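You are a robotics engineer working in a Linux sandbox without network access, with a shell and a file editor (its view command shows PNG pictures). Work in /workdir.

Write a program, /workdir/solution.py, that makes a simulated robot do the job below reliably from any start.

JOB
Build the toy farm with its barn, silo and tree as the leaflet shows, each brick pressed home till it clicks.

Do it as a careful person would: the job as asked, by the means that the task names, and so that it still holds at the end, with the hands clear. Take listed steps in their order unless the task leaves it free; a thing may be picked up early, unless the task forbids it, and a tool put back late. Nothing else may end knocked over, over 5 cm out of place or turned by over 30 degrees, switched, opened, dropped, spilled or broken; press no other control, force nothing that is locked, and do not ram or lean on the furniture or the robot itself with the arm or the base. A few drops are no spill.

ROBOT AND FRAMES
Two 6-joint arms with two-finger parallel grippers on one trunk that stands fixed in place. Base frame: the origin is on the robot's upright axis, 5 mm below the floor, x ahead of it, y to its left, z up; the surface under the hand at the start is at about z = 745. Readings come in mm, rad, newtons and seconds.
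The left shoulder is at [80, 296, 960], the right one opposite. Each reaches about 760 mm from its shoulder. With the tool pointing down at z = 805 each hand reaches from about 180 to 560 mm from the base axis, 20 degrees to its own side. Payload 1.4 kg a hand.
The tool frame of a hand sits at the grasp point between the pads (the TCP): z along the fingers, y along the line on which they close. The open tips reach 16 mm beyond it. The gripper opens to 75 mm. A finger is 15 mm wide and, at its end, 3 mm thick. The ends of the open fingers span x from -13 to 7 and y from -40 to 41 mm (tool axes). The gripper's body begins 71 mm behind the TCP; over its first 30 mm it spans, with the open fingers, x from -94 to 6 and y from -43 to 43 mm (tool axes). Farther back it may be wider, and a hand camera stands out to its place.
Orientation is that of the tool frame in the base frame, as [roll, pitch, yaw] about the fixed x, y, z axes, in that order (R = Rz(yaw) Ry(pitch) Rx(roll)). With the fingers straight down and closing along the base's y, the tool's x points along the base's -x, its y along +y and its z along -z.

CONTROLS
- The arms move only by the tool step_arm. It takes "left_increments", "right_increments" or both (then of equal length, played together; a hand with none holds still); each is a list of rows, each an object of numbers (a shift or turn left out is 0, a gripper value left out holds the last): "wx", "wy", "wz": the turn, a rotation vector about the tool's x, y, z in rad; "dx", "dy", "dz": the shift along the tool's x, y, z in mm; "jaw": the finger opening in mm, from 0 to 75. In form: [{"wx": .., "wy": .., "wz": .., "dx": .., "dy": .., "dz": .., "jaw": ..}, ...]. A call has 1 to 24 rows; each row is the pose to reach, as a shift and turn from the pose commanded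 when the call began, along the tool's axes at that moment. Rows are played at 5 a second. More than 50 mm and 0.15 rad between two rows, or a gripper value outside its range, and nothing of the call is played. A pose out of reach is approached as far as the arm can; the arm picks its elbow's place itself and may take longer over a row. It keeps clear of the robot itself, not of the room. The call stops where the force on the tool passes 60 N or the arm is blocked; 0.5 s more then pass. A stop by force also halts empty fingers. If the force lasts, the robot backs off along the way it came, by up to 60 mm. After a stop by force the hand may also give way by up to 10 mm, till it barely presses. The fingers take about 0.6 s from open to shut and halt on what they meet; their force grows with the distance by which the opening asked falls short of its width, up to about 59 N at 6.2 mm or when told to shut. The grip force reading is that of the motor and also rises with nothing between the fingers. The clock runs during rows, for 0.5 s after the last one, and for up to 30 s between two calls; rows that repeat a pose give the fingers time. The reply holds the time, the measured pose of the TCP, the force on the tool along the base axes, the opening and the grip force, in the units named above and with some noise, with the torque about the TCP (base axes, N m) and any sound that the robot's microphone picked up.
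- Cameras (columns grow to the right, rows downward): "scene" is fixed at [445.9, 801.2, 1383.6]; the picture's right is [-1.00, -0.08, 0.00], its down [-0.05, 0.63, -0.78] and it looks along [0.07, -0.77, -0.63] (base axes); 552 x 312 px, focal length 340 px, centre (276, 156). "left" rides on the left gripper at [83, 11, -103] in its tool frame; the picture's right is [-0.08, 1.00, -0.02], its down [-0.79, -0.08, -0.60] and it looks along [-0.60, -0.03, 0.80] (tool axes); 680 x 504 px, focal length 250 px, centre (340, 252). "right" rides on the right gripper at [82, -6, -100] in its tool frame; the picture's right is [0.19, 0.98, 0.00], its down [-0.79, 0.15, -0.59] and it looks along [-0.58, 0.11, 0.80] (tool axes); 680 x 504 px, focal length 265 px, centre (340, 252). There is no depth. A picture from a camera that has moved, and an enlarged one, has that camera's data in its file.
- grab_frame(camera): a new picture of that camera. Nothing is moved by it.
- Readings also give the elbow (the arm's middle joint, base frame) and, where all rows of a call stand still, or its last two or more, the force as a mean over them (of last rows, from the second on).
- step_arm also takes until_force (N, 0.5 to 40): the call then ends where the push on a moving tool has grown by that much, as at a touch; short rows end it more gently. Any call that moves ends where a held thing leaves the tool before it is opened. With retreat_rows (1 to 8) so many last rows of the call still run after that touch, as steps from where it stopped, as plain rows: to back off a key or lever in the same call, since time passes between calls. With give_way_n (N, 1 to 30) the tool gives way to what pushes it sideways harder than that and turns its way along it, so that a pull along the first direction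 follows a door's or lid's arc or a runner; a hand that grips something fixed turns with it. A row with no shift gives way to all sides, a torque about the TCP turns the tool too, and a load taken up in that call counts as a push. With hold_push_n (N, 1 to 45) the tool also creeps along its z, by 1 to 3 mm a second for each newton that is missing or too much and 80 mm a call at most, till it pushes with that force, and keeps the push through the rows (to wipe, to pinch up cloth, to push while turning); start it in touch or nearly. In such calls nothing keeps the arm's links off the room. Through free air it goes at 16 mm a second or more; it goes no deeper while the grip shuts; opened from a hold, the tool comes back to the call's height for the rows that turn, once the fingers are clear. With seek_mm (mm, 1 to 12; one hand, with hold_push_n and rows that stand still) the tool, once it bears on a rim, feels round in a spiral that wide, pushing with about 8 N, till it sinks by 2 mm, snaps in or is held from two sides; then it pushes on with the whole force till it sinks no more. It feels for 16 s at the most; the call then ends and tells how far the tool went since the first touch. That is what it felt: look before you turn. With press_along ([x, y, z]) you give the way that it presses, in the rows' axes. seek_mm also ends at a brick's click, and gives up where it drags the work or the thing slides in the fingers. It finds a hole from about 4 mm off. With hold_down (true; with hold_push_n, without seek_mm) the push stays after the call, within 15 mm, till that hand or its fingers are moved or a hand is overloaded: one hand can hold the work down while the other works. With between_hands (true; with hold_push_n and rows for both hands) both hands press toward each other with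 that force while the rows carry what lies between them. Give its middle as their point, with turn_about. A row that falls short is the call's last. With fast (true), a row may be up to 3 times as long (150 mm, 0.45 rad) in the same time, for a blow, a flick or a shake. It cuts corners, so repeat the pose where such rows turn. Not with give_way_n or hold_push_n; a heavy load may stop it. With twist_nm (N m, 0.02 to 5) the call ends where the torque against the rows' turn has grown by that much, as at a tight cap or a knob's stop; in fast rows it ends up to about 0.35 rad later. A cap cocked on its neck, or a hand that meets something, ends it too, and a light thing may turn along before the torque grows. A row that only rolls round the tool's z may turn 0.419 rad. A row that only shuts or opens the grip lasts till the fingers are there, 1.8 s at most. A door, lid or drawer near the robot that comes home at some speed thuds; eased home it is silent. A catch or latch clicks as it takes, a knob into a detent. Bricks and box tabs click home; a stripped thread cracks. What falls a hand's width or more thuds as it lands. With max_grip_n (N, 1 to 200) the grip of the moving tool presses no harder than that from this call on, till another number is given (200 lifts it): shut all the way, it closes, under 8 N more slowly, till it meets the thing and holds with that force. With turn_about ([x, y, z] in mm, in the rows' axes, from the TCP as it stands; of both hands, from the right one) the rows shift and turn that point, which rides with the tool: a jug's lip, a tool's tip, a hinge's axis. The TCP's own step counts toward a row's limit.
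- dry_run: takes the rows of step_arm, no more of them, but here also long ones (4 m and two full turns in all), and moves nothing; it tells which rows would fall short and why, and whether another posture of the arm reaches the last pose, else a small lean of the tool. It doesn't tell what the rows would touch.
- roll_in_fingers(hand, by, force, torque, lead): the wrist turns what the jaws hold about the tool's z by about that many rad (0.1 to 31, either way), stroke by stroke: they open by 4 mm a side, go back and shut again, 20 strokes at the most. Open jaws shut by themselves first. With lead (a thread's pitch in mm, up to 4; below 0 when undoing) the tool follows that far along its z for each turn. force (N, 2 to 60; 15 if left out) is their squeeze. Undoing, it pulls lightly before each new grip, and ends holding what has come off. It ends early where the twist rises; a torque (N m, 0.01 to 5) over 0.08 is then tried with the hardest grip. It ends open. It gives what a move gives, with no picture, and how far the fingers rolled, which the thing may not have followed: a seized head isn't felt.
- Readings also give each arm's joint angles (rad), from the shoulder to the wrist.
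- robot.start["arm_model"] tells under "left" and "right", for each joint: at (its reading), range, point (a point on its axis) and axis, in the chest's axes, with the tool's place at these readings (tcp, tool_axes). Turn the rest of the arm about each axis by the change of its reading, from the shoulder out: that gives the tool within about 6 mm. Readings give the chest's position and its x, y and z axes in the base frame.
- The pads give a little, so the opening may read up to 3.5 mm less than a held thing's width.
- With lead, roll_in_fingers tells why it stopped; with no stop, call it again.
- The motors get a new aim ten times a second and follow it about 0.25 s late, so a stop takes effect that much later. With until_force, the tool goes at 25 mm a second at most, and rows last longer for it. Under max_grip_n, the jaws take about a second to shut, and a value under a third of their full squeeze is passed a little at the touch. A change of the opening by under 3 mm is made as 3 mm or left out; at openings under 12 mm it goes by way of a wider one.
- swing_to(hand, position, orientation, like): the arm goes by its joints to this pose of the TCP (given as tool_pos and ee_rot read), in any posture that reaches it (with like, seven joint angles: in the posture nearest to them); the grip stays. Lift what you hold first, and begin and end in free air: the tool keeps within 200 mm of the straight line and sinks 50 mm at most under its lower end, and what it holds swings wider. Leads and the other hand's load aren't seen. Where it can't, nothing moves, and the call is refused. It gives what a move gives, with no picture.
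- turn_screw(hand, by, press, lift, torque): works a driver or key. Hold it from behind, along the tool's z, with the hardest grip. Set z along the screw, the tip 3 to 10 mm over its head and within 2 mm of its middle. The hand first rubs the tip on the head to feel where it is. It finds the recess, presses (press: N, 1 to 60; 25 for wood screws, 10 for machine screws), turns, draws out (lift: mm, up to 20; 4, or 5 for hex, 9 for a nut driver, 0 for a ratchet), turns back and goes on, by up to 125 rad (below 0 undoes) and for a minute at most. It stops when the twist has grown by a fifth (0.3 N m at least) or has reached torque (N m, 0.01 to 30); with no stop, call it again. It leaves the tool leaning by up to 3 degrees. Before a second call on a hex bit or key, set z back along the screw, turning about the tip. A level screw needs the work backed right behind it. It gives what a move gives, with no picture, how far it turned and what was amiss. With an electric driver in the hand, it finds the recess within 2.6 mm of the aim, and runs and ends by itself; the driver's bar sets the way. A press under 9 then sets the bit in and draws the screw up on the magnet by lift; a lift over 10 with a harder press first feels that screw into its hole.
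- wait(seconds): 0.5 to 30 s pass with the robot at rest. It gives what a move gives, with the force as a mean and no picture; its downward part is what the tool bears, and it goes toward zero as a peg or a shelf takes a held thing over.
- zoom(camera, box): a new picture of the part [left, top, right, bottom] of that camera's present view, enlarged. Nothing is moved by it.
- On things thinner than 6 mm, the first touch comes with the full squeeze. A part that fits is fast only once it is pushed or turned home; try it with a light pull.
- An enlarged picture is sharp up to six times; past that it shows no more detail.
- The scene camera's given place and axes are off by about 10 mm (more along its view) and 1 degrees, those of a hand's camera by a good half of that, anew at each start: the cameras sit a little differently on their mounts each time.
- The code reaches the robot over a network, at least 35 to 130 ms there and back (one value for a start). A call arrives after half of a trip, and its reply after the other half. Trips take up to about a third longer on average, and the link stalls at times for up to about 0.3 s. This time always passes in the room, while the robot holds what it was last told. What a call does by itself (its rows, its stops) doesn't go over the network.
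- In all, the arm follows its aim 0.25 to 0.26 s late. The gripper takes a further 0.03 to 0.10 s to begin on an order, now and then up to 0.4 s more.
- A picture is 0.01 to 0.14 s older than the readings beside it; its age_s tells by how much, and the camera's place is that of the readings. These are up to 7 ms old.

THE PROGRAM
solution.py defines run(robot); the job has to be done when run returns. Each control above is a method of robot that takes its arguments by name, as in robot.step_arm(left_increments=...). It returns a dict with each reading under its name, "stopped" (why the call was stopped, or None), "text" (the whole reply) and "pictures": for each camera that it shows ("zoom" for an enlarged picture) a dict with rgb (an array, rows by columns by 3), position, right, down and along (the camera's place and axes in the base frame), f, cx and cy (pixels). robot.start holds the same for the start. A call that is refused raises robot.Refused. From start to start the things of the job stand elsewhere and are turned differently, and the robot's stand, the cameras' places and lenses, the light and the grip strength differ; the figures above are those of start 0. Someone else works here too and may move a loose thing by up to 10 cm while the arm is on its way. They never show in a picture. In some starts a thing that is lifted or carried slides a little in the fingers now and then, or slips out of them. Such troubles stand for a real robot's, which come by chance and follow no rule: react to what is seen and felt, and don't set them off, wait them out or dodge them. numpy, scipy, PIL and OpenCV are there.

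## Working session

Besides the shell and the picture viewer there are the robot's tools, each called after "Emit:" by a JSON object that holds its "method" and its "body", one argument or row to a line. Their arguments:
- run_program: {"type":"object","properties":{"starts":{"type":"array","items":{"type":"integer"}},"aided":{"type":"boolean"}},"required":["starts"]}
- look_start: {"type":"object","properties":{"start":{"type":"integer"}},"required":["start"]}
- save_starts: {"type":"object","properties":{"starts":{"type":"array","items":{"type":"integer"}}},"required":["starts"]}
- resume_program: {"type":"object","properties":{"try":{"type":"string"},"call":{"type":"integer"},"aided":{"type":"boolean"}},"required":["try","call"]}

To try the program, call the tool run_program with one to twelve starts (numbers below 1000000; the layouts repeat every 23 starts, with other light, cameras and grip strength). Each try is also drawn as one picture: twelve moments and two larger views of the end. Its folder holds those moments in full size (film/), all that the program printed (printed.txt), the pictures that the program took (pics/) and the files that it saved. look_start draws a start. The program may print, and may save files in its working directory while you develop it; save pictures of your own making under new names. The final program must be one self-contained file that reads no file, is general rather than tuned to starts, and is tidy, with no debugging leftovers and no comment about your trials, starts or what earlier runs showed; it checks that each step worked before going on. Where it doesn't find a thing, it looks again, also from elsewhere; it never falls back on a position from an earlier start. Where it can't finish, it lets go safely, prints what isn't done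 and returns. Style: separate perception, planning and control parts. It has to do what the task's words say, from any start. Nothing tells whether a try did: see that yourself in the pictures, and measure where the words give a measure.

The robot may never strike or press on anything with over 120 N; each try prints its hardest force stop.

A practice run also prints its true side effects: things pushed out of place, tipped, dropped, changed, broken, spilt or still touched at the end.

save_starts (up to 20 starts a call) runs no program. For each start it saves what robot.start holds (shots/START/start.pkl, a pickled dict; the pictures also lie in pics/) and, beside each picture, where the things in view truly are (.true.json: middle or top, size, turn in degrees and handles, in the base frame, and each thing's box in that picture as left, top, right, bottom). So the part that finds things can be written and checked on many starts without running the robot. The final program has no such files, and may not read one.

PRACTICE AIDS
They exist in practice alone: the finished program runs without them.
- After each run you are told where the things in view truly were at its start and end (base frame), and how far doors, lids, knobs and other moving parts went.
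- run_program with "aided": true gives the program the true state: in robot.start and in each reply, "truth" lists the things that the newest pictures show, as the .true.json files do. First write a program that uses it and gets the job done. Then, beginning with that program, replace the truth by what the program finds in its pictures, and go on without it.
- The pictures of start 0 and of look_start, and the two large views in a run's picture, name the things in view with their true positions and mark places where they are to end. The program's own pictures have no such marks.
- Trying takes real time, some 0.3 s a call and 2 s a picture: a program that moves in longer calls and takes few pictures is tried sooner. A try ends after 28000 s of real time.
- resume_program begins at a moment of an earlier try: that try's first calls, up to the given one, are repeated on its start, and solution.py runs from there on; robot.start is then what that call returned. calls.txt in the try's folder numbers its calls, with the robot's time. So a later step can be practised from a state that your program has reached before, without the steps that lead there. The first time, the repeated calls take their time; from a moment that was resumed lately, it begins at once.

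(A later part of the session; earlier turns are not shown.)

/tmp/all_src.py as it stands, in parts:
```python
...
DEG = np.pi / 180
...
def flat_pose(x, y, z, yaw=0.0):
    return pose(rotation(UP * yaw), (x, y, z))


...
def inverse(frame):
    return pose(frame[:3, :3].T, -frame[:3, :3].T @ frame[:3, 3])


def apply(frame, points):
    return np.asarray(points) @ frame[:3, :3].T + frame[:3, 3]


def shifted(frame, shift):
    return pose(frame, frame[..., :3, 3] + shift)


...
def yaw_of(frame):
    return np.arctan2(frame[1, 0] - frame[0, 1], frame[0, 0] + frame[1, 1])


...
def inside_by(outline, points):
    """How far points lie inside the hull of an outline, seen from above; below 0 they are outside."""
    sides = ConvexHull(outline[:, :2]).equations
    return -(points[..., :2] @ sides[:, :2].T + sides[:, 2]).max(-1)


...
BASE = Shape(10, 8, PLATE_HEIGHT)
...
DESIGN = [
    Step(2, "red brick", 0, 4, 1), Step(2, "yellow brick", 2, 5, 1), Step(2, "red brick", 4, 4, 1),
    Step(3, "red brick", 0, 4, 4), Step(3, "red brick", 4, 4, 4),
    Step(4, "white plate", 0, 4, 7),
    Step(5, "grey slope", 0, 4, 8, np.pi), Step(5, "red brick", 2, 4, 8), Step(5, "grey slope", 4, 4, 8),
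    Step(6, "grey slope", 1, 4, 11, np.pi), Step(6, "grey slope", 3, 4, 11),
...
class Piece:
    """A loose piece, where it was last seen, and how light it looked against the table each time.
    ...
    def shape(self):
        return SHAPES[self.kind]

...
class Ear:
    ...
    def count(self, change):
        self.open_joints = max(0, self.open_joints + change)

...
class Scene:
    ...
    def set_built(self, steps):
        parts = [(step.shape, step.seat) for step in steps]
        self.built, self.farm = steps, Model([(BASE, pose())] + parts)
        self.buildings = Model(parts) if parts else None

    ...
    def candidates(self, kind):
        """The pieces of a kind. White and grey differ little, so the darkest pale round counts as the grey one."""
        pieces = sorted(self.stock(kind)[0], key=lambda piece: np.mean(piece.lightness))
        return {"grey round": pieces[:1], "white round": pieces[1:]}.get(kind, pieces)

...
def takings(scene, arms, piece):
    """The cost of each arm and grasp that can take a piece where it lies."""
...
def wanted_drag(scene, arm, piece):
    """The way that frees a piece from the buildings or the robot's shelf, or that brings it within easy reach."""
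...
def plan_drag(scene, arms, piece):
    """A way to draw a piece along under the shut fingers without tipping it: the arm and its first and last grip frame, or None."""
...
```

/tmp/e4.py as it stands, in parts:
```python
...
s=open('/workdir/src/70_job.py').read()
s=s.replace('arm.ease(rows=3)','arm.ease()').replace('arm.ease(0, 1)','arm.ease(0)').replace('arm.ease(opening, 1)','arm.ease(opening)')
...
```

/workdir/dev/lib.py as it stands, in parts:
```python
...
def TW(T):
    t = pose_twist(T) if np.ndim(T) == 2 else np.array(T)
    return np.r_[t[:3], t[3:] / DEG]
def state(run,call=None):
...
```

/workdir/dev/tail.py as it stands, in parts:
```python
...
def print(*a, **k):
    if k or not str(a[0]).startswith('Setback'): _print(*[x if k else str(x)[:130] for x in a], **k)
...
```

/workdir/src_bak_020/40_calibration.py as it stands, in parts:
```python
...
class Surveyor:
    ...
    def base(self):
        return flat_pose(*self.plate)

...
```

```bash
cd /workdir && cat src/45_scene.py && sed -n 300,320p src/70_job.py
```

```text
# ======================================================================================
# Perception: what lies where
# ======================================================================================


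@dataclass(eq=False)
class Piece:
    """A loose piece, where it was last seen, and how light it looked against the table each time.

    A stray is one that does not stand upright on the table.
    """
    kind: str
    place: np.ndarray
    lightness: list
    confirmed: bool = False
    stray: bool = False

    @property
    def shape(self):
        return SHAPES[self.kind]

    @property
    def middle(self):
        return apply(self.place, UP * self.shape.height / 2)


def looks(kind):
    """White and grey rounds can only be told apart side by side."""
    return "white round" if kind == "grey round" else kind


def lightness_of(top, sides, table):
    return np.log((top + 5).sum() * (sides + 5).sum() ** 2) / 3 - np.log((table + 5).sum())


def name_piece(shape, colours):
    """The kind that a form and its colours make, or None if the set has no such piece."""
    top, sides, table = (colour + 5 for colour in colours)
    red, green, blue = np.log(top * sides) / 2
    warmth, table_warmth = red - blue, np.log(table[0] / table[2])
    if shape is ROUND:
        brown = lightness_of(*colours) + 0.1 * table_warmth - warmth < -0.68
        return "blue round" if warmth < -0.2 else "brown round" if brown else "white round"
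    if shape is SQUARE:
        return "green brick" if green > red else "yellow brick" if green - blue > red - green else None
    kind, right = {WALL: ("red brick", red - green > 0.25), BEAM: ("green beam", green > red),
                   SLOPE: ("grey slope", -0.2 < red - green < 0.4), LOFT: ("white plate", warmth < 0.6),
                   TILE: ("white tile", top.min() > table.min() * 1.2 and warmth < 0.6)}[shape]
    return kind if right else None


class Ear:
    """Counts the joints between pieces that have yet to click. A click closes one, and a pop opens one again."""

    def __init__(self):
        self.open_joints, self.clicked = 0, False

    def count(self, change):
        self.open_joints = max(0, self.open_joints + change)

    def note(self, sound):
        self.count(1 if sound == "pop" else -1)
        self.clicked |= sound == "click"

    def listen(self, text):
        for sound in re.findall(r"\b(click|pop)\b", text.lower()):
            self.note(sound)


class Scene:
    """The base plate with what is built on it, the loose pieces, and where pieces went missing or a hand had trouble."""

    def __init__(self, calibrations):
        self.surveyor = Surveyor(calibrations)
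        self.pieces, self.lost_at, self.mishaps, self.last_piece = [], [], [], None
        self.base, self.ground = None, np.empty((0, 2))
        self.tones, self.table_colour = {looks(kind): [] for kind in SHAPES}, np.full(3, 128.0)
        self.set_built([])

    @property
    def table(self):
        return self.surveyor.base[2, 3]

    @property
    def to_build(self):
        return [step for step in DESIGN if step not in self.built]

    def set_built(self, steps):
        parts = [(step.shape, step.seat) for step in steps]
        self.built, self.farm = steps, Model([(BASE, pose())] + parts)
        self.buildings = Model(parts) if parts else None

    def unbuild_last(self, offset):
        """Counts the last piece as a loose one again; it lies at an offset from its seat, or is lost."""
        piece, seat = self.last_piece, self.base @ self.built[-1].seat
        self.set_built(self.built[:-1])
        piece.place = seat if offset is None else seat @ offset
        self.pieces.append(piece)
        if offset is None:
            self.forget(piece)

    def sight_built(self, view, step):
        """The pose of a piece of the farm in its seat's frame, or None, in a view in which the plate has been found."""
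        others = Model([(BASE, pose())] + [(other.shape, other.seat) for other in self.built if other is not step])

        def shown(points):
            return ~others.hides(*(apply(inverse(self.base), part) for part in (points, view.eye)))

        fit = refit(view, MODELS[step.shape], self.base @ step.seat, [0.3, 0.3, 3, DEG, DEG, DEG], 6, shown=shown)
        SHOW('  last built', step, fit.outline, fit.studs, np.round(TW(inverse(self.base @ step.seat) @ fit.place), 2).tolist())  #DBG
        return inverse(self.base @ step.seat) @ fit.place if fit.score > 0.4 else None

    def behind_farm(self, points, eye, studs=True):
        return self.farm.hides(*(apply(inverse(self.base), part) for part in (points, eye)), studs, slack=-0.7)

    def shown_in(self, view):
        return lambda points: ~self.behind_farm(points, view.eye)

    def stock(self, kind):
        """The known pieces that look like a kind, and how many more they are than the design still needs."""
        pieces = [piece for piece in self.pieces if piece.kind == looks(kind)]
        return pieces, len(pieces) - sum(looks(step.kind) == looks(kind) for step in self.to_build)

    def missing(self):
        return [kind for kind in self.tones if self.stock(kind)[1] < 0]

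    def candidates(self, kind):
        """The pieces of a kind. White and grey differ little, so the darkest pale round counts as the grey one."""
        pieces = sorted(self.stock(kind)[0], key=lambda piece: np.mean(piece.lightness))
        return {"grey round": pieces[:1], "white round": pieces[1:]}.get(kind, pieces)

    def sight_base(self, arm, view, learn=True, guess=None):
        """Looks for the base plate in a view, first where it was. Tells whether it was found."""
        fit = None
        if self.base is not None:
            guess = self.surveyor.base if guess is None else guess
            fit = refit(view, self.farm, guess, FREE, 5, (0,), (0,))
            if fit.score < 0.8:
                wider = refit(view, self.farm, guess, FREE, 9, np.arange(-6, 7, 1.5) * DEG, (0, -5, 5))
                fit = max(fit, wider, key=lambda option: option.score)
            fit = on_right_studs(view, self.farm, fit)
        if fit is None or fit.studs < 0.45 or fit.outline < 0.45 or fit.share < 0.12:
            SHOW('  base refit weak', fit and (fit.outline, fit.studs, fit.share))  #DBG
            fit = find_base(view, self.farm, self.surveyor.base)
        if fit is None:
            return False
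        DBG('base', place=fit.place, outline=fit.outline, studs=fit.studs, share=fit.share, built=len(self.built))  #DBG
        seen = inverse(arm.grip) @ fit.place
        if learn and not self.surveyor.add_plate(arm, seen):
            return False
        view.camera = arm.grip @ arm.mount
        self.base = arm.grip @ seen
        return True

    def sight_load(self, arm, view):
        """Finds how the piece sits in the fingers, then leaves it and the hand out of the view."""
        load, shape = arm.load, arm.load.piece.shape
        fit = find_held(view, shape, arm.grip, arm.opening, load.in_hand, self.shown_in(view))
        DBG('fit', kind=load.piece.kind, place=fit.place, expected=arm.carried, stage='hand')  #DBG
        SHOW('  in hand', fit.outline, fit.studs, TW(inverse(arm.grip) @ fit.place @ inverse(load.in_hand)))  #DBG
        if fit.score > 0.35:
            load.in_hand = inverse(arm.grip) @ fit.place
        view.cover(apply(arm.carried, shape.outline))
        view.cover_hand(arm.grip, arm.opening)
        return fit.score > 0.35

    def sight_piece(self, arm, view, piece):
        """Finds a known piece in a close view, and learns from its height. Tells whether it is there."""
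        if piece.stray and self.behind_farm(apply(piece.place, piece.shape.skin), view.eye).mean() > 0.7:
            return True
        spread, turns = (AS_IT_LAY, (0,)) if piece.stray else (NEAR_TABLE, SMALL_TURNS)
        fit = refit(view, MODELS[piece.shape], piece.place, spread, 6, turns, shown=self.shown_in(view))
        DBG('fit', kind=piece.kind, place=fit.place, expected=piece.place, stage='low')  #DBG
        SHOW('  close look', fit.outline, fit.studs, TW(pose_gap(piece.place, fit.place)), 'z', fit.place[2, 3] - self.table)  #DBG
        if max(fit.score, fit.outline * piece.stray - 0.1) < 0.4:
            self.forget(piece)
            return False
        seen = inverse(arm.grip) @ fit.place
        if not piece.stray:
            self.surveyor.add_piece(arm, seen)
        piece.place = arm.grip @ seen
        return True

    def sight_pieces(self, view):
        """Brings the list of the pieces that stand on the table up to date with a view."""
        view = view.without([apply(self.base @ seat, shape.outline) for shape, seat in self.farm.parts])
        unseen = list(self.pieces)
        for shape, fit in find_shapes(view, self.table):
            colours = colours_of(view, shape, fit.place)
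            kind = name_piece(shape, colours)
            DBG('colour', kind=kind, place=fit.place, colours=colours, form=(shape.columns, shape.rows, shape.form))  #DBG
            near = [piece for piece in unseen if norm(piece.middle[:2] - fit.place[:2, 3]) < 20]
            unseen = [piece for piece in unseen if piece not in near]
            if not kind or not in_full_view(view, shape, fit.place) or any(piece.stray for piece in near):
                continue
            found = next((piece for piece in near if piece.kind == kind), None)
            if not found:
                found = Piece(kind, fit.place, [])
                SHOW('  new', found.kind, found.middle, yaw_of(found.place) / DEG, fit.outline, fit.studs, [p.kind for p in near])  #DBG
                self.pieces = [piece for piece in self.pieces if piece not in near] + [found]
            found.place = fit.place
            found.lightness.append(lightness_of(*colours))
            self.tones[kind] = self.tones[kind][-10:] + list(tone(np.array(colours[:2])) - tone(colours[2]))
        for piece in unseen:
            if in_full_view(view, piece.shape, piece.place):
                fit = refit(view, MODELS[piece.shape], piece.place, AS_IT_LAY if piece.stray else ON_TABLE, 8)
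                if convincing(piece.shape, fit) or fit.outline > (0.6 if piece.stray else 0.8):
                    piece.place = fit.place
                else:
                    SHOW('  gone', piece.kind, piece.middle, fit.outline, fit.studs)  #DBG
                    self.forget(piece)

    def likeness(self, view, kind):
        """For each pixel, from 0 to 1, how much more it looks like a kind of piece than like what should be there."""
        clear = view.clear > 0
        plate = view.region(apply(self.base, BASE.outline), 1) & clear
        table = np.median(view.image[clear & ~plate], 0) if (clear & ~plate).mean() > 0.1 else self.table_colour
        tones = tone(view.image) - tone(table)
        strange = tone_gap(tones, tone(np.outer((1, 0.8, 0.64), table)) - tone(table))
        things = [(step.kind, self.base @ step.seat) for step in self.built] + [(piece.kind, piece.place) for piece in self.pieces]
        regions = [(view.region(apply(place, SHAPES[name].outline), 1), self.tones[looks(name)]) for name, place in things]
        for region, samples in regions + ([(plate, [np.median(tones[plate], 0)])] if plate.any() else []):
            strange[region] = np.minimum(strange[region], tone_gap(tones[region], samples))
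        self.table_colour = table
        return (clear * strange / (strange + tone_gap(tones, self.tones[kind]) + 1e-6)).astype(np.float32)

    def leads(self, view, kind):
        """The points of the table in front of which a view shows the likeliest patches of a kind's colour."""
        scale = view.pixels_per_mm(view.on_level(np.array([view.clear.shape[::-1]]) / 2, self.table)[0])
        points = view.on_level(patches(self.likeness(view, kind), SHAPES[kind], scale), self.table)
        steep = norm(points[:, :2] - view.eye[:2]) < 1.6 * (view.eye[2] - self.table)
        return points[steep & (inside_by(self.ground, points) > -150)][:2]

    def sight_stray(self, view, kind, point):
        """Looks for a piece that lies in any way, on the table or on the farm, in the line of sight to a point."""
        shape, pixel = SHAPES[kind], view.project(point)
        tops = [(apply(self.base @ seat, UP * part.top), part.radius + 15) for part, seat in self.farm.parts]
        levels = {round(top[2]) for top, reach in tops if norm(view.on_level(pixel[None], top[2] + 10) - top - 10 * UP) < reach}

        def unrest(place):
            points = apply(place, np.vstack([shape.skin, shape.studs]))
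            over = min(points[:, 2].min() - self.table, self.farm.distance(apply(inverse(self.base), points)).min())
            return max(-over, min(over, abs(self.clearance(points, np.full(len(points), -2)))))

        place = find_fallen(view, self.likeness(view, kind), shape, pixel, [self.table, *levels], self.shown_in(view), unrest)
        if place is not None:
            stray = lean_of(place) > 3 * DEG or place[2, 3] > self.table + 3
            self.pieces.append(Piece(kind, place, [lightness_of(*colours_of(view, shape, place))], stray=stray))

    def forget(self, piece):
        self.pieces.remove(piece)
        self.lost_at.append(piece.middle)

    def mark_ground(self):
        """Remembers that the table reaches at least as far as the things that lie on it."""
        feet = [apply(piece.place, piece.shape.corners) for piece in self.pieces] + [apply(self.base, BASE.corners)]
        points = np.vstack([self.ground] + [foot[:, :2] for foot in feet])
        self.ground = points[ConvexHull(points).vertices]

    def clearance(self, points, margins, ignore=()):
        """By how much the points keep more than their margins from the farm and the loose pieces, up to 20 mm."""
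        least = 20.0
        things = [(MODELS[piece.shape], piece.place, 2.0) for piece in self.pieces if piece not in ignore]
        farm = self.buildings if BASE in ignore else self.farm
        if self.base is not None and farm:
            things.append((farm, self.base, 0.0))
        for model, place, doubt in things:
            local = apply(inverse(place), points)
            near = np.maximum(model.low - local, local - model.high).max(1) - margins - doubt < least
            if near.any():
                least = min(least, (model.distance(local[near]) - margins[near]).min() - doubt)
        return least


                arm.settle(self.grip_over(arm, seat, 8, 2.5 * aside), 1.5, 1.8)
                continue
            if gap < 1:
                arm.hop(2.5 - gap)
                gap = 2.5
            leeway = aside * max(0.0, gap * arm.slant(foot) @ scene.base[:3, :3] @ aside)
            if arm.line_up(self.grip_over(arm, seat, STUD_HEIGHT, leeway + nudge), foot, load.piece.shape.radius, within):
                break
        load.on_studs, self.ear.clicked = True, False
        self.ear.count(1)
        scene.surveyor.plate_may_have_moved()
        arm.land(self.grip_over(arm, seat, STUD_HEIGHT, nudge), foot, 7)
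        off = self.sight_seat(arm, seat)
        SHOW('  touch', load.piece.kind, np.round(TW(off), 2).tolist(), arm.force)  #DBG
        return off

    def press_held(self, arm, seat, height, insist):
        """Presses the piece down harder and harder, keeping it square. Tells whether it has gone past the studs' rims."""
        for force in PRESS_FORCES:
            if height < HOME and (self.ear.clicked or force > 30):
                break
```

```bash
cd /workdir && cat src/20_pieces.py | sed -n 95,197p; cat dev/lib.py dev/r4.py dev/r6.py dev/tail.py dev/build.py; cat exp/resume.py exp/shift.py
```

```text
    Step(6, "grey slope", 1, 4, 11, np.pi), Step(6, "grey slope", 3, 4, 11),
    Step(7, "white tile", 2, 4, 14),
    Step(8, "blue round", 8, 5, 1), Step(8, "white round", 8, 5, 4),
    Step(9, "blue round", 8, 5, 7), Step(9, "white round", 8, 5, 10), Step(9, "grey round", 8, 5, 13),
    Step(10, "brown round", 7, 0, 1), Step(10, "green beam", 6, 0, 4), Step(10, "green brick", 7, 0, 7),
]
TOP_PIECES = [step for step in DESIGN if not any(map(step.bears, DESIGN))]


class Model:
    """Upright pieces that are joined: the solids they fill and the edges they show."""

    def __init__(self, parts, loose=False):
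        self.parts = parts
        self.prisms, self.drums, edges = [], [], []
        for shape, seat in parts:
            if shape.form == "round":
                self.drums.append([*seat[:3, 3] + UP * UNDER_PLAY, shape.radius, shape.height - UNDER_PLAY])
                edges += [self._circle(seat[:3, 3] + UP * z, shape.radius, 48, 0) for z in (UNDER_PLAY, shape.height)]
            else:
                planes = ConvexHull(apply(seat, shape.corners)).equations
                self.prisms.append(np.unique(planes.round(5), axis=0))
                edges += [self._line(*apply(seat, line)) for line in shape.lines]
        self.cylinders = np.reshape(self.drums, (-1, 5))
        self.studs = np.vstack([apply(seat, shape.studs) for shape, seat in parts])
        self.studs = self.studs[self.distance(self.studs) > 0]
        for stud in self.studs:
            edges += [self._circle(stud, STUD_RADIUS, 16, -1), self._circle(stud, STUD_BORE, 12, 1)]
        self.edges = np.vstack(edges + (self._underside(parts[0][0]) if loose else []))
        pegs = [[x, y, z - STUD_HEIGHT, STUD_RADIUS, STUD_HEIGHT] for x, y, z in self.studs]
        self.cylinders = np.reshape(self.drums + pegs, (-1, 5))
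        corners = np.vstack([apply(seat, shape.outline) for shape, seat in parts])
        self.low, self.high = corners.min(0), corners.max(0)

    # An edge sample is a point, a tangent and a sign: +1 where a stud's top gets brighter
    # outward, -1 where it gets darker, and 0 on the edges of a body.
    @staticmethod
    def _circle(centre, radius, count, sign):
        angles = (np.arange(count) + 0.5) * 2 * np.pi / count
        return np.c_[centre + radius * direction(angles), direction(angles + np.pi / 2), np.full(count, sign)]

    @staticmethod
    def _line(start, end, sign=0):
        count = int(np.clip(norm(end - start) / 2, 2, 30))
        points = start + np.outer((np.arange(count) + 0.5) / count, end - start)
        return np.c_[points, np.tile(unit(end - start), (count, 1)), np.full(count, sign)]

    def _underside(self, shape):
        """The edges of the hollow in a piece and of the tubes in it. They are seen from below, which turns their signs."""
        if shape.form == "round":
            return [self._circle(UP * UNDER_PLAY, shape.radius - WALL_THICKNESS, 40, -1)]
        corners = np.c_[(shape.half - WALL_THICKNESS) * [[1, 1], [-1, 1], [-1, -1], [1, -1]], np.full(4, UNDER_PLAY)]
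        edges = [self._line(start, end, -1) for start, end in zip(corners, np.roll(corners, -1, 0))]
        for column, row in itertools.product(range(1, shape.columns), range(1, shape.rows)):
            tube = np.array([(column - shape.columns / 2) * PITCH, (row - shape.rows / 2) * PITCH, UNDER_PLAY])
            edges += [self._circle(tube, TUBE_RADIUS, 16, 1), self._circle(tube, STUD_RADIUS, 12, -1)]
        return edges

    def distance(self, points):
        """Roughly how far points are from the solids; below 0 inside."""
        x, y, z, radius, height = self.cylinders.T
        beside = np.hypot(points[:, :1] - x, points[:, 1:2] - y) - radius
        nearest = np.maximum(beside, np.abs(points[:, 2:] - z - height / 2) - height / 2).min(1, initial=np.inf)
        for planes in self.prisms:
            nearest = np.minimum(nearest, (points @ planes[:, :3].T + planes[:, 3]).max(1))
        return nearest

    def hides(self, points, eye, studs=True, slack=0.12):
        """Which points cannot be seen from the eye."""
        rays = eye - points
        hidden = np.zeros(len(points), bool)
        for planes in self.prisms:
            rate = rays @ planes[:, :3].T + 1e-9
            cross = -(points @ planes[:, :3].T + planes[:, 3] + slack) / rate
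            hidden |= np.where(rate < 0, cross, 0).max(1).clip(0) < np.where(rate > 0, cross, 1).min(1)
        flat = (rays[:, :2] ** 2).sum(1) + 1e-9
        for x, y, z, radius, height in self.cylinders if studs else self.drums:
            near = np.flatnonzero(~hidden & (np.minimum(points[:, 2], eye[2]) < z + height - slack))
            away, ray = points[near] - [x, y, z], rays[near]
            middle = -(away[:, :2] * ray[:, :2]).sum(1) / flat[near]
            span = middle ** 2 - ((away[:, :2] ** 2).sum(1) - (radius - slack) ** 2) / flat[near]
            half = np.sqrt(span.clip(0))
            low, high = (slack - away[:, 2]) / ray[:, 2], (height - slack - away[:, 2]) / ray[:, 2]
            enter = np.maximum(middle - half, np.minimum(low, high)).clip(0)
            hidden[near] = enter < np.minimum(middle + half, np.maximum(low, high))
        return hidden

    def edges_seen(self, eye):
        edges = [self.edges]
        for x, y, z, radius, height in self.drums if unit(eye)[2] > 0.4 else self.cylinders:
            away = eye[:2] - [x, y]
            if norm(away) > radius:
                for side in (-1, 1):
                    angle = np.arctan2(away[1], away[0]) + side * np.arccos(radius / norm(away))
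                    foot = np.array([x, y, z]) + radius * direction(angle)
                    edges.append(self._line(foot, foot + UP * height))
        edges = np.vstack(edges)
        return edges[~self.hides(edges[:, :3], eye)]


MODELS = {shape: Model([(shape, pose())], loose=True) for shape in set(SHAPES.values())}


import glob,pickle,json,time,sys,os
_src=''.join(open(f).read() for f in sorted(glob.glob('/workdir/src/*.py')))
open('/tmp/all_src.py','w').write(_src)
def DBG(*a,**k): pass
def SHOW(*a,**k): pass
exec(compile(_src,'/tmp/all_src.py','exec'))
np.set_printoptions(suppress=True,linewidth=200,precision=2)
def camT(p): return pose(Rotation.from_matrix(np.stack([p['right'],p['down'],p['along']],1)).as_matrix(),p['position'])
def draw(im,view,edges,place,col=(0,255,0),s=1):
    e,px,n=view.trace(edges,place)
    for q in px: cv2.circle(im,tuple(np.round(((q+.5)*s-.5)*16).astype(int)),14 if s>1 else 9,col,-1,cv2.LINE_AA,4)
def grid(ims,cols):
    ims=list(ims)
    while len(ims)%cols: ims.append(ims[0]*0)
    return np.vstack([np.hstack(ims[i:i+cols]) for i in range(0,len(ims),cols)])
def truth(s):
    th={}
    for c in ('scene','left','right'):
        for t in json.load(open(f'/workdir/shots/{s if s<40 else s%23}/pics/000_{c}.true.json'))['things']: th[(t['name'],tuple(t['centre']))]=t
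    return list(th.values())
def load(run):
    d=glob.glob(f'/workdir/runs/{run}')[-1]; L=pickle.load(open(d+'/log.pkl','rb'))
    F=sorted(glob.glob(d+'/pics/*zoom*.png'),key=lambda f:int(f.split('/')[-1].split('_')[0])); P=[e for e in L if e['tag']=='pic']
    if len(F)-len(P) not in (0,1): print('picture count differs',len(F),len(P))
    for e,f in zip(P[::-1],F[::-1]): e['file']=f
    return L
def mkview(e,camera=None,grip=None):
    p=dict(e['pic'],rgb=cv2.imread(e['file'])[...,::-1]); v=View(p,e['camera']); v.cover_hand(e['grip'],e['opening']); v.bgr=cv2.imread(e['file'])
    if camera is not None: v.camera=camera
    return v
def TW(T):
    t = pose_twist(T) if np.ndim(T) == 2 else np.array(T)
    return np.r_[t[:3], t[3:] / DEG]
def state(run,call=None):
    d=glob.glob(f'/workdir/runs/{run}')[-1]
    fs={int(f.split('_')[-1][:-4]):f for f in glob.glob(d+'/state_*.pkl')}
    c=min(fs) if call is None else max(k for k in fs if k<=call)
    th={f'shape{k}': v for k, v in dict(SHAPES, base=BASE).items()}
    th.update({f'step{i}': v for i, v in enumerate(DESIGN)})
    th.update({f'grasp{k}{i}': g for k, v in SHAPES.items() for i, g in enumerate(GRASPS[v])})
    th.update({f'class{k}': v for k, v in globals().items() if isinstance(v, type)}); th['robot']=None
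    class U(pickle.Unpickler):
        def persistent_load(s,k): return th[k]
    return U(open(fs[c],'rb')).load()['builder']
from lib import *
b=state('031_start121',1020); s=b.scene; p=s.candidates('green brick')[0]; P=p.place
print(p.middle,yaw_of(P)/DEG)
for dx,yaw in itertools.product((0,-15),range(0,90,15)):
    p.place=shifted(P,[dx,0,0])@flat_pose(0,0,0,yaw*DEG)
    t=time.time(); tk=takings(s,b.arms,p); print(dx,yaw,len(tk),f'{time.time()-t:.1f}s',end=' ')
    for (a,g),cst in sorted(tk.items(),key=lambda kv:kv[1]+kv[0][1].cost)[:1]: print('   ',a.side,round(cst,1),round(g.cost,1),round(g.tilt/DEG),(p.place@g.grip)[:3,0],body_room(p.place@g.grip,g.opening(),a.mount,a.linkage.foot).round(),end='')
    t=time.time(); d=plan_drag(s,b.arms,p); print('   drag',d and (d[0].side,d[1][:3,2],d[1][:3,0],d[2][:3,3]-d[1][:3,3],body_room(d[1],0,d[0].mount,d[0].linkage.foot).round()),f'{time.time()-t:.1f}s')
from lib import *
for run in ('034_start144','034_start141','034_start143','034_start148','034_start137'):
  for c in (100,400,700,2000):
    b=state(run,c); s=b.scene; B=s.base; out=[]
    for d in ([90,0,0],[60,-70,0],[-90,0,0]):
        s.base=shifted(B,np.array(d)); s.pieces=[]
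        t=time.time(); sh=plan_base_shift(s,b.arms); p=plan_base_grip(s,b.arms,sh) if norm(sh) else 0
        out.append((sh[:2].tolist(),p and (p[0].side[0],p[1][:2,3].round().tolist()),round(time.time()-t,1)))
    print(run,len(s.built),out)


# ---- development wrapper ----
import pickle as _pickle, traceback as _tb, time as _time
_LOG = []
_STATE = dict(call=0, clock=0.0)
_TRACE = open('trace.txt', 'w')
np.set_printoptions(suppress=True, linewidth=220, precision=1)
def DBG(tag, **data):
    if 'pic' in data:
        data['pic'] = {k: v for k, v in data['pic'].items() if k != 'rgb'}; data['truth'] = _STATE.pop('truth', None)
    _LOG.append(dict(tag=tag, call=_STATE['call'], clock=_STATE['clock'], **data))
def SHOW(*a):
    a = [round(float(x), 2) if isinstance(x, (float, np.floating)) else x for x in a]
    print(f"[{_STATE['call']} {_STATE['clock']:.0f}s]", *a, file=_TRACE, flush=True)
def TW(T):
    t = pose_twist(T) if np.ndim(T) == 2 else np.array(T)
    return np.r_[t[:3], t[3:] / DEG]
def _shared():
    d = {f'shape{k}': v for k, v in dict(SHAPES, base=BASE).items()}
    d.update({f'step{i}': v for i, v in enumerate(DESIGN)})
    d.update({f'grasp{k}{i}': g for k, v in SHAPES.items() for i, g in enumerate(GRASPS[v])})
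    d.update({f'class{k}': v for k, v in globals().items() if isinstance(v, type) and v.__module__ == Arm.__module__})
    return d
class _Pick(_pickle.Pickler):
    def persistent_id(s, o): return 'robot' if isinstance(o, _Proxy) else s.ids.get(id(o))
class _Unpick(_pickle.Unpickler):
    def persistent_load(s, k): return s.things[k]
def CHECK(builder, **more):
    with open(f"state_{_STATE['call']}.pkl", 'wb') as f:
        p = _Pick(f); p.ids = {id(v): k for k, v in _shared().items()}; p.dump(dict(builder=builder, call=_STATE['call'], **more))
def RESUME(robot):
    import io, base64, zlib
    u = _Unpick(io.BytesIO(zlib.decompress(base64.b64decode(_SAVED)))); u.things = dict(_shared(), robot=robot)
    d = u.load(); _STATE['call'] = d['call']
    return d
class _Proxy:
    def __init__(s, r): s._r = r; s.start = r.start; s.Refused = r.Refused
    def __getattr__(s, name):
        def call(**kw):
            r = getattr(s._r, name)(**kw)
            _STATE['call'] += 1; _STATE['clock'] = r.get('clock', _STATE['clock'])
            if r.get('truth'): _STATE['truth'] = r['truth']
            extra = [l for l in r['text'].split('\n') if not l.startswith(('left_', 'right_', 'clock', 'chest', 'left joints', 'right joints', 'stops so'))]
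            if extra and not r.get('pictures'): SHOW('  TEXT', name, extra)
            return r
        return call
_print = print
def print(*a, **k):
    if k or not str(a[0]).startswith('Setback'): _print(*[x if k else str(x)[:130] for x in a], **k)
_run = run
def run(robot):
    t = _time.time()
    try: _run(_Proxy(robot))
    except Exception:
        SHOW(_tb.format_exc()); _print('CRASH', _tb.format_exc()[-300:])
    finally:
        SHOW('real', _time.time() - t, 'cpu', _time.process_time())
        _pickle.dump(_LOG, open('log.pkl', 'wb'))
"""build.py [final | exp/file.py | runs/x/state_N.pkl ...]: concatenates src/ into solution.py"""
import glob,sys,base64,zlib
src=''.join(open(f).read() for f in sorted(glob.glob('/workdir/src/*.py')))
if sys.argv[1:]==['final']:
    src=''.join(l for l in src.splitlines(True) if not l.rstrip().endswith('#DBG')).rstrip()+'\n'
else:
    for f in sys.argv[1:]: src+=('_SAVED=%r\n'%base64.b64encode(zlib.compress(open(f,'rb').read()))) if f.endswith('.pkl') else open(f).read()
    src+=open('/workdir/dev/tail.py').read()
compile(src,'solution.py','exec'); open('/workdir/solution.py','w').write(src); print(len(src.splitlines()),'lines')
def run(robot):
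    builder = RESUME(robot)['builder']
    for a in builder.arms: a.goal = a.angles
    for stage in (builder.build, builder.finish):
        try: stage()
        except Defeat as defeat: print(f"Giving up: {defeat}.")
    print([str(s) for s in builder.scene.to_build])
def run(robot):
    builder = RESUME(robot)['builder']
    scene = builder.scene; builder.approved = False
    for shift in ([70., -60, 0],):
        shift = np.array(shift)
        plan = plan_base_grip(scene, builder.arms, shift)
        SHOW('plan', plan and TW(plan[1]))
        if plan: builder.handler.shift_base(*plan, shift)
    for stage in (builder.build, builder.finish):
        try: stage()
        except Defeat as defeat: print(f"Giving up: {defeat}.")
    print([str(s) for s in builder.scene.to_build], builder.approved)
```

```bash
cd /workdir && grep -n -E "base shift|SETBACK|DRAG|PUT|CALIB|SHIFT" runs/038_start158/trace.txt | cut -c1-170 | head -40; cat runs/038_start158/printed.txt | tail; cat > dev/r7.py <<'E'
from lib import *
b=state('038_start158',371); s=b.scene
print(len(s.built), TW(s.base)); 
for p in s.pieces: print(p.kind,p.middle,round(yaw_of(p.place)/DEG), apply(inverse(s.base),p.middle))
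print(s.ground)
p=s.candidates('red brick')[0]
for a in b.arms: print(a.side,a.linkage.foot,wanted_drag(s,a,p))
print(len(takings(s,b.arms,p)), plan_drag(s,b.arms,p))
built=s.built
for n in range(len(built)+1):
    s.set_built(built[:n]); print(n,len(takings(s,b.arms,p)), plan_drag(s,b.arms,p) is not None)
E
cd dev && python r7.py
```

```text
17:[34 68s] CALIBRATE AGAIN
50:[120 180s] base shift [0 0 0] worst 0.19 unmoved [0.2]
97:[158 234s] PUT yellow brick [386.2  90.1 741.5] lean 0.0
249:[285 390s] DRAG white plate left [761.9 456.5 745.8] [-136.6  -30.5    0. ] [ 0.8  0.2 -0.6]
259:[298 416s] SETBACK the white plate is not between the fingers
274:[312 435s] PUT white plate [440.2 558.1 742.4] lean 0.0
344:[371 501s] SETBACK the red brick cannot be reached
347:[377 508s] SETBACK the red brick cannot be reached
350:[383 515s] SETBACK the red brick cannot be reached
353:[389 522s] SETBACK the red brick cannot be reached
356:[395 528s] SETBACK the red brick cannot be reached
359:[401 535s] SETBACK the red brick cannot be reached
362:[407 542s] SETBACK the red brick cannot be reached
365:[413 548s] SETBACK the red brick cannot be reached
368:[419 555s] SETBACK the red brick cannot be reached
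371:[425 562s] SETBACK the red brick cannot be reached
374:[431 569s] SETBACK the red brick cannot be reached
377:[437 576s] SETBACK the red brick cannot be reached
380:[443 583s] SETBACK the red brick cannot be reached
383:[449 590s] SETBACK the red brick cannot be reached
386:[455 597s] SETBACK the red brick cannot be reached
389:[461 604s] SETBACK the red brick cannot be reached
392:[467 611s] SETBACK the red brick cannot be reached
395:[473 618s] SETBACK the red brick cannot be reached
398:[479 624s] SETBACK the red brick cannot be reached
401:[485 631s] SETBACK the red brick cannot be reached
404:[491 638s] SETBACK the red brick cannot be reached
407:[497 644s] SETBACK the red brick cannot be reached
410:[503 651s] SETBACK the red brick cannot be reached
413:[509 659s] SETBACK the red brick cannot be reached
Giving up: the red brick cannot be reached.
Not done: red brick of step 5, grey slope of step 5, grey slope of step 6, grey slope of step 6, white tile of step 7, blue round 
7 [ 487.22  240.31  744.07    0.32   -0.2  -170.66]
grey slope [ 373.14 -162.23  751.88] 9 [177.88 378.7    7.46]
green brick [ 495.03 -194.43  751.15] 0 [ 62.84 430.25   6.19]
white round [ 496.59 -118.1   751.28] -26 [ 48.91 355.2    6.46]
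blue round [452.39 -33.6  750.08] -21 [ 78.81 264.63   5.6 ]
brown round [519.13  15.42 750.07] -5 [  5.   227.1    5.43]
grey slope [ 556.86 -176.59  752.27] -19 [ -1.07 422.69   7.11]
blue round [630.53 -47.28 749.69] 12 [-94.75 307.05   4.49]
green beam [412.78 384.65 751.3 ] 37 [  50.  -154.5    7.8]
grey slope [573.3  497.8  752.56] 67 [-126.76 -240.09    8.66]
white round [745.13 366.01 752.22] 41 [-274.92  -82.15    7.38]
white tile [713.24 277.67 746.18] 96 [-229.09   -0.18    1.3 ]
white round [389.95  22.29 752.04] 12 [131.34 199.36   7.92]
[[ 379.26  596.37]
 [ 350.24  -94.53]
 [ 354.03 -141.08]
 [ 361.06 -188.06]
 [ 438.05 -359.9 ]
 [ 438.11 -359.9 ]
 [ 468.62 -352.07]
 [ 564.26 -204.14]
 [ 643.78  -55.81]
 [ 646.03  -50.09]
 [ 813.98  444.72]
 [ 739.99  505.11]
 [ 413.35  629.5 ]
 [ 413.31  629.49]]Traceback (most recent call last):
  File "/workdir/dev/r7.py", line 6, in <module>
    p=s.candidates('red brick')[0]
      ~~~~~~~~~~~~~~~~~~~~~~~~~^^^
IndexError: list index out of range
```

```bash
cd /workdir && ls runs/038_start158 | grep -v state_ ; ls runs/038_start158/film
```

```text
calls.txt
film
film.png
log.pkl
pics
printed.txt
solution.py
trace.txt
00_0s.png
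01_31s.png
02_63s.png
03_99s.png
04_131s.png
05_164s.png
06_209s.png
07_265s.png
08_333s.png
09_442s.png
10_546s.png
11_663s.png
```

```bash
cd /workdir/dev && sed -i "s/'038_start158',371/'038_start158',368/" r7.py && python r7.py | tail -32; sed -n 300,350p ../runs/038_start158/trace.txt | cut -c1-170 | grep -E "PICK|PLACE|SETB|new|gone"; grep -E "PICK|PLACE" ../runs/038_start158/trace.txt | cut -c1-150
```

```text
blue round [630.53 -47.28 749.69] 12 [-96.61 307.8    4.77]
green beam [412.78 384.65 751.3 ] 37 [  48.05 -153.78    6.69]
grey slope [456.11  32.53 751.43] -55 [ 62.53 200.7    6.66]
grey slope [573.3  497.8  752.56] 67 [-128.72 -239.33    7.87]
white round [745.13 366.01 752.22] 41 [-276.85  -81.37    7.34]
red brick [628.38 170.47 751.58] 63 [-129.87   92.6     6.73]
white tile [713.24 277.67 746.18] 96 [-231.02    0.6     1.3 ]
white round [389.95  22.29 752.04] 12 [129.47 200.06   7.32]
[[ 379.26  596.37]
 [ 350.24  -94.53]
 [ 354.03 -141.08]
 [ 361.06 -188.06]
 [ 438.05 -359.9 ]
 [ 438.11 -359.9 ]
 [ 468.62 -352.07]
 [ 564.26 -204.14]
 [ 643.78  -55.81]
 [ 646.03  -50.09]
 [ 813.98  444.72]
 [ 739.99  505.11]
 [ 413.35  629.5 ]
 [ 413.31  629.49]]
left [ 60.09 299.98 919.1 ] [59.2   9.75  0.04]
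right [  59.91 -300.02  919.1 ] [59.2   9.75  0.04]
0 None
0 4 True
1 4 False
2 4 False
3 2 False
4 2 False
5 0 False
6 0 False
[344 473s] PICK grey slope left [456.1  32.5 751.4] tilt 16.0 width 47.5
[352 483s] PLACE grey slope of step 5 left [0. 0. 0.]
[371 501s] SETBACK the red brick cannot be reached
[375 505s]   new red brick [627.8 171.3 751.3] 62.6 0.85 0.86 []
[377 508s] SETBACK the red brick cannot be reached
[381 512s]   new red brick [627.9 171.8 751.4] 62.74 0.87 0.86 []
[383 515s] SETBACK the red brick cannot be reached
[120 180s] PICK red brick left [430.6 457.  751.6] tilt 16.0 width 47.5
[129 198s] PLACE red brick of step 2 left [0. 0. 0.]
[149 218s] PICK yellow brick right [ 449.4 -340.7  752.4] tilt 16.0 width 31.5
[164 244s] PICK yellow brick left [386.4  88.9 751.9] tilt 16.0 width 31.5
[173 261s] PLACE yellow brick of step 2 left [1. 0. 0.]
[206 296s] PICK red brick left [407.3 601.6 751. ] tilt 16.0 width 47.5
[213 306s] PLACE red brick of step 2 left [1. 0. 0.]
[233 327s] PICK red brick left [378.7 -94.7 751.5] tilt 16.0 width 47.5
[243 341s] PLACE red brick of step 3 left [0. 0. 0.]
[261 361s] PICK red brick left [607.3 346.1 751.4] tilt 24.0 width 31.5
[269 370s] PLACE red brick of step 3 left [0. 0. 0.]
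[293 410s] PICK white plate left [634.2 426.4 744.1] tilt 39.0 width 47.5
[302 423s] PICK white plate left [634.1 426.3 746.1] tilt 39.0 width 47.5
[318 446s] PICK white plate left [438.7 555.2 745.6] tilt 16.0 width 47.5
[326 454s] PLACE white plate of step 4 left [0. 0. 0.]
[344 473s] PICK grey slope left [456.1  32.5 751.4] tilt 16.0 width 47.5
[352 483s] PLACE grey slope of step 5 left [0. 0. 0.]
```

View /workdir/runs/038_start158/film/11_663s.png

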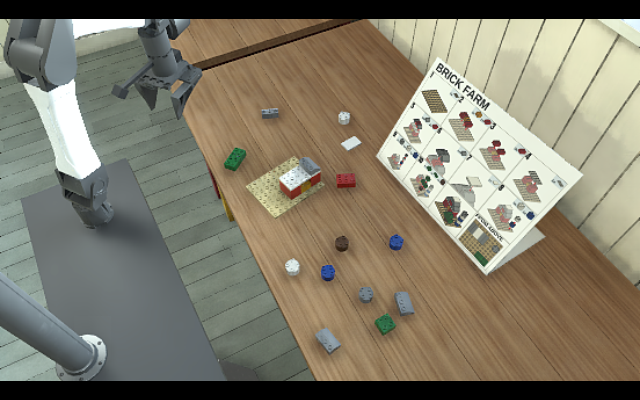

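```bash
cd /workdir && cat src/25_robot.py | sed -n 1,143p; sed -n 1,110p src/10_geometry.py
```

```text
# ======================================================================================
# The robot's hands and arms
# ======================================================================================

# The grip frame has the tool's axes and lies midway between the ends of the fingers.
TIP_REACH = 16.0
TO_TOOL = pose(None, -UP * TIP_REACH)
FINGER_FRONT = 5.5
FINGER_SPLAY = 0.024
# Along a finger: the distance from its end, its width along -x, and its thickness.
FINGER_PROFILE = np.array([[0, 11.1, 2.8], [15, 26.1, 5.2], [25, 33.1, 6.6], [35, 43, 13], [50, 58, 23], [65, 95, 36]])


def finger_sections(opening, side):
    """The four corners of each cross-section of one finger, in the grip frame."""
    return np.array([[[FINGER_FRONT - a * width, side * (opening / 2 + FINGER_SPLAY * back + b * thickness), -back]
                      for a, b in ((0, 0), (0, 1), (1, 1), (1, 0))]
                     for back, width, thickness in FINGER_PROFILE])


def hand_points(opening, mount):
    """Points all over the fingers, the gripper's body and the camera, in the grip frame."""
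    shares = np.linspace(0, 1, 4, endpoint=False)[:, None, None, None]
    points = [list(itertools.product(np.linspace(-94, 8, 6), np.linspace(-45, 45, 5), (-85, -130, -190)))]
    for side in (-1, 1):
        sections = finger_sections(opening, side)
        sections = np.hstack([sections] + [a * sections[:, :2] + (1 - a) * sections[:, :1:-1] for a in (1 / 3, 2 / 3)])
        points.append((sections[:-1] + shares * np.diff(sections, axis=0)).reshape(-1, 3))
    points.append(apply(mount, list(itertools.product((-18, 0, 18), (-18, 0, 18), (0, -16, -32)))))
    return np.vstack(points)


def hand_pose(point, heading, tilt=0.0):
    """The grip frame at a point, its camera looking along the heading and its fingers tilted that way."""
    return pose(rotation(UP * heading) @ rotation([0, -tilt, 0]) @ np.diag([-1, 1, -1]), point)


# The arms stand on a shelf. The robot keeps balls around a hand's fingers, body and camera off it.
SHELF_MIDDLE, SHELF_HALF = np.array([0, 0, 825]), np.array([152, 421, 27])
FOOT_RADIUS = 47.0
BALL_RADII = [21, 21, 41, 41, 55, 55, 28]


def body_room(grips, opening, mount, foot):
    """How far the hand keeps from the robot's shelf and from the feet of the arms."""
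    balls = [[x, side * opening / 2, z, 1] for x, z in ((0, -12), (-16, -65)) for side in (-1, 1)]
    balls += [[-67, 0, -100, 1], [-28, 0, -93, 1], mount[:, 3] - [0, 0, 18, 0]]
    balls = np.abs(balls @ grips[..., :3, :].swapaxes(-1, -2) - SHELF_MIDDLE)
    room = np.minimum(norm((balls - SHELF_HALF).clip(0)), norm(balls[..., :2] - np.abs(foot[:2])) - FOOT_RADIUS)
    return (room - BALL_RADII).min(-1)


def behind_shelf(points, eye):
    shares = (SHELF_MIDDLE[2] + SHELF_HALF[2] - points[..., 2:]) / (eye[2] - points[..., 2:])
    return (np.abs(points + shares.clip(0, 1) * (eye - points))[..., :2] < SHELF_HALF[:2]).all(-1)


JOINTS = [0, 1, 3, 4, 5, 6]
UPRIGHT = np.array([0, 0, 1, 1, 1, 0]) * np.pi / 2
LINKS_BEFORE = np.triu(np.ones((3, 6)), 2)


class Linkage:
    """An arm's geometry: a turning foot, three links in one plane, and a wrist that leans and rolls."""

    def __init__(self, start, side):
        model = start["arm_model"][side]
        angles, self.limits, points, axes = (np.array(model[key])[JOINTS] for key in ("at", "range", "point", "axis"))
        frame = pose(np.array(start["chest axes"]).T, start["chest position"])
        for joint, change in enumerate(UPRIGHT - angles):
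            turn = rotation(unit(axes[joint]) * change)
            frame = frame @ pose(turn, points[joint] - turn @ points[joint])
            points[joint], axes[joint] = apply(frame, points[joint]), frame[:3, :3] @ axes[joint]
        self.senses = np.sign(axes.sum(1))
        self.foot = points[0]
        wrist = points[4] = [points[5, 0], self.foot[1], points[4, 2]]
        # Within the arm's plane a place is a complex number: outward, and upward.
        in_plane = (points[1:5] - self.foot) @ [1, 0, 1j]
        self.shoulder, self.links = in_plane[0], np.diff(in_plane)
        grip = frame @ pose(np.array(model["tool_axes"]).T, model["tcp"]) @ pose(None, UP * TIP_REACH)
        self.hand = twist_pose(pose_twist(shifted(grip, -np.array(wrist))))

    def forward(self, angles):
        """The grip frame for joint angles, or for each row of them."""
        change = np.reshape(angles - UPRIGHT, (-1, 6)) * self.senses
        pitch = np.cumsum(change[:, 1:4], 1)
        wrist = (self.shoulder + np.exp(-1j * pitch) @ self.links)[:, None]
        turn = Rotation.from_rotvec(UP * change[:, :1]) * Rotation.from_euler("YXZ", np.c_[pitch[:, 2], change[:, 4:]])
        frames = pose(turn.as_matrix(), self.foot + direction(change[:, 0]) * wrist.real + UP * wrist.imag)
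        return (frames @ self.hand).reshape(np.shape(angles)[:-1] + (4, 4))

    def backward(self, grips):
        """Joint angles for grip frames, and about how many mm each has to spare; below 0 it is out of reach."""
        frames = np.reshape(grips, (-1, 4, 4)) @ inverse(self.hand)
        away = frames[:, :3, 3] - self.foot
        bearing = np.arctan2(away[:, 1], away[:, 0])
        turn = Rotation.from_rotvec(-UP * bearing[:, None]).as_matrix() @ frames[:, :3, :3]
        pitch = np.arctan2(turn[:, 0, 2], turn[:, 2, 2])
        lean, roll = -np.arcsin(turn[:, 1, 2].clip(-1, 1)), np.arctan2(turn[:, 1, 0], turn[:, 1, 1])
        span = norm(away[:, :2]) + 1j * away[:, 2] - self.shoulder - self.links[2] * np.exp(-1j * pitch)
        upper, fore = np.abs(self.links[:2])
        stretch = upper + fore - abs(span)
        span *= np.minimum(1, (upper + fore - 3) / abs(span))
        rise = np.arccos(((upper ** 2 + abs(span) ** 2 - fore ** 2) / (2 * upper * abs(span))).clip(-1, 1))
        elbow = upper * np.exp(1j * (np.angle(span) + rise))
        first, second = np.angle(self.links[0] / elbow), np.angle(self.links[1] / (span - elbow))
        angles = UPRIGHT + self.senses * np.c_[bearing, first, second - first, pitch - second, lean, roll]
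        angles, spare = self.within_limits(angles), np.minimum(stretch, self.leeway(angles))
        return angles.reshape(np.shape(grips)[:-2] + (6,)), spare.reshape(np.shape(grips)[:-2])

    def leeway(self, angles):
        """About how many mm the hand can move before a joint meets its limit."""
        return 120 * np.minimum(angles - self.limits[:, 0], self.limits[:, 1] - angles).min(-1)

    def within_limits(self, angles):
        return np.clip(angles, self.limits[:, 0] + 0.01, self.limits[:, 1] - 0.01)

    def loads(self, angles):
        """How hard the arm's own weight turns each joint, about 1 at full stretch."""
        change = (angles - UPRIGHT) * self.senses
        moments = (np.exp(-1j * np.cumsum(change[..., 1:4], -1)) * self.links).real * [2.2, 1.5, 1.8]
        loads = np.zeros(np.shape(angles))
        loads[..., 1:4] = moments @ np.tril(np.ones((3, 3))) / [500, 400, 100]
        loads[..., 4] = -np.sin(change[..., 4])
        return loads * self.senses

    def levers(self, angles, point=None):
        """How each joint shifts a point, by default the grip frame's, and turns it: a column per rad, in base axes."""
        change = (angles - UPRIGHT) * self.senses
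        pitch = np.cumsum(change[..., 1:4], -1)
        outward, across = direction(change[..., :1]), direction(change[..., :1] + np.pi / 2)

        def in_space(places):
            return places.real[..., None] * outward + places.imag[..., None] * UP

        joints = self.foot + in_space(self.shoulder * (np.arange(6) > 0) + (np.exp(-1j * pitch) * self.links) @ LINKS_BEFORE)
        ahead, lean = np.exp(-1j * pitch[..., 2:]), change[..., 4, None, None]
        axes = [UP + 0 * across, across, across, across, in_space(ahead), in_space(1j * ahead) * np.cos(lean) - across * np.sin(lean)]
        axes = np.concatenate(axes, -2) * self.senses[:, None]
        point = self.forward(angles)[..., None, :3, 3] if point is None else point
        return np.concatenate([np.cross(axes, point - joints), axes], -1).swapaxes(-1, -2)


"""Builds the brick farm (barn, silo and tree) on its base plate.

Parts of this file: geometry, the pieces and the leaflet's design, perception, control,
planning, and the job that ties them together. Lengths are in mm and angles in rad.
"""
import copy
import itertools
import re
from dataclasses import dataclass

import cv2
import numpy as np
from scipy.optimize import least_squares
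from scipy.spatial import ConvexHull
from scipy.spatial.transform import Rotation

# ======================================================================================
# Geometry
# ======================================================================================

DEG = np.pi / 180
UP = np.array([0.0, 0.0, 1.0])


def rotation(vector):
    return cv2.Rodrigues(np.asarray(vector, float))[0]


def rotation_vector(matrix):
    return Rotation.from_matrix(matrix[:3, :3]).as_rotvec()


def pose(turn=None, shift=(0, 0, 0)):
    frame = np.tile(np.eye(4), np.shape(shift)[:-1] + (1, 1))
    if turn is not None:
        frame[..., :3, :3] = turn[..., :3, :3]
    frame[..., :3, 3] = shift
    return frame


def flat_pose(x, y, z, yaw=0.0):
    return pose(rotation(UP * yaw), (x, y, z))


def twist_pose(twist):
    """The pose for six numbers: a shift, then a rotation vector."""
    return pose(rotation(twist[3:]), twist[:3])


def pose_twist(frame):
    return np.r_[frame[:3, 3], rotation_vector(frame)]


def pose_gap(frame, goal):
    """The shift and the rotation vector, in base axes, that take a frame to a goal."""
    return np.r_[goal[:3, 3] - frame[:3, 3], rotation_vector(goal[:3, :3] @ frame[:3, :3].T)]


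def about_same(frame, other):
    gap = pose_gap(frame, other)
    return norm(gap[:2]) < 14 and abs(gap[5]) < 7 * DEG


def inverse(frame):
    return pose(frame[:3, :3].T, -frame[:3, :3].T @ frame[:3, 3])


def apply(frame, points):
    return np.asarray(points) @ frame[:3, :3].T + frame[:3, 3]


def shifted(frame, shift):
    return pose(frame, frame[..., :3, 3] + shift)


def raised(frame, height):
    return shifted(frame, UP * height)


def yaw_of(frame):
    return np.arctan2(frame[1, 0] - frame[0, 1], frame[0, 0] + frame[1, 1])


def lean_of(frame):
    return np.arccos(np.clip(frame[2, 2], -1, 1))


def wrap(angle, period=2 * np.pi):
    return (angle + period / 2) % period - period / 2


def norm(vectors):
    return np.linalg.norm(vectors, axis=-1)


def unit(vectors):
    return vectors / (norm(vectors)[..., None] + 1e-12)


def direction(angle):
    """Level unit vectors at the given angles from the x axis."""
    return np.stack([np.cos(angle), np.sin(angle), np.zeros_like(angle)], -1)


def inside_by(outline, points):
    """How far points lie inside the hull of an outline, seen from above; below 0 they are outside."""
    sides = ConvexHull(outline[:, :2]).equations
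    return -(points[..., :2] @ sides[:, :2].T + sides[:, 2]).max(-1)
```

```bash
cd /workdir/dev && cat > r8.py <<'E'
from lib import *
def dead_ends(run,call,n,kind,seed=0,count=40,verbose=True):
    b=state(run,call); s=b.scene; s.set_built(DESIGN[:n]); s.mishaps=[]
    s.base=flat_pose(*s.base[:2,3],s.table,yaw_of(s.base))
    rng=np.random.default_rng(seed); res=[]
    corners=apply(s.base,BASE.corners)
    while len(res)<count:
        xy=s.base[:2,3]+rng.uniform(-190,190,2); p=Piece(kind,flat_pose(*xy,s.table,rng.uniform(0,6.28)),[0])
        if not -90<inside_by(corners,apply(p.place,p.shape.skin)).max()<-5 or inside_by(s.ground,p.middle)<-30 : continue
        s.pieces=[p]; path=[]; out='loop'; t=time.time()
        for i in range(6):
            if takings(s,b.arms,p): out='ok'; break
            d=plan_drag(s,b.arms,p)
            if not d: out='dead'; break
            sh=d[2][:3,3]-d[1][:3,3]; path.append(sh[:2].round().tolist()); p.place=shifted(p.place,sh*[1,1,0])
        res.append(out if out!='ok' else len(path))
        if verbose and (out!='ok' or len(path)>1): print('   ',xy.round(),apply(inverse(s.base),np.r_[xy,0])[:2].round(),out,path,round(time.time()-t,1))
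    print(run,n,kind,s.base[:2,3].round(),round(yaw_of(s.base)/DEG),{k:res.count(k) for k in set(res)},flush=True)
if __name__=='__main__':
    for run in sys.argv[1:]:
        dead_ends(run,368,8,'red brick')
        dead_ends(run,368,19,'green brick',1)
E
(timeout 550 python r8.py 038_start158 > /tmp/a.txt &  timeout 550 python r8.py 038_start150 > /tmp/b.txt; wait); cat /tmp/a.txt /tmp/b.txt
```

```text
    [608. 209.] [-116.   52.] dead [] 0.1
038_start158 8 red brick [485. 241.] -171 {0: 31, 1: 8, 'dead': 1}
    [590. 284.] [-111.  -25.] dead [] 0.1
    [615. 199.] [-121.   62.] dead [] 0.1
038_start158 19 green brick [485. 241.] -171 {0: 35, 1: 3, 'dead': 2}
038_start150 8 red brick [389.   0.] -162 {0: 39, 1: 1}
038_start150 19 green brick [389.   0.] -162 {0: 40}
```

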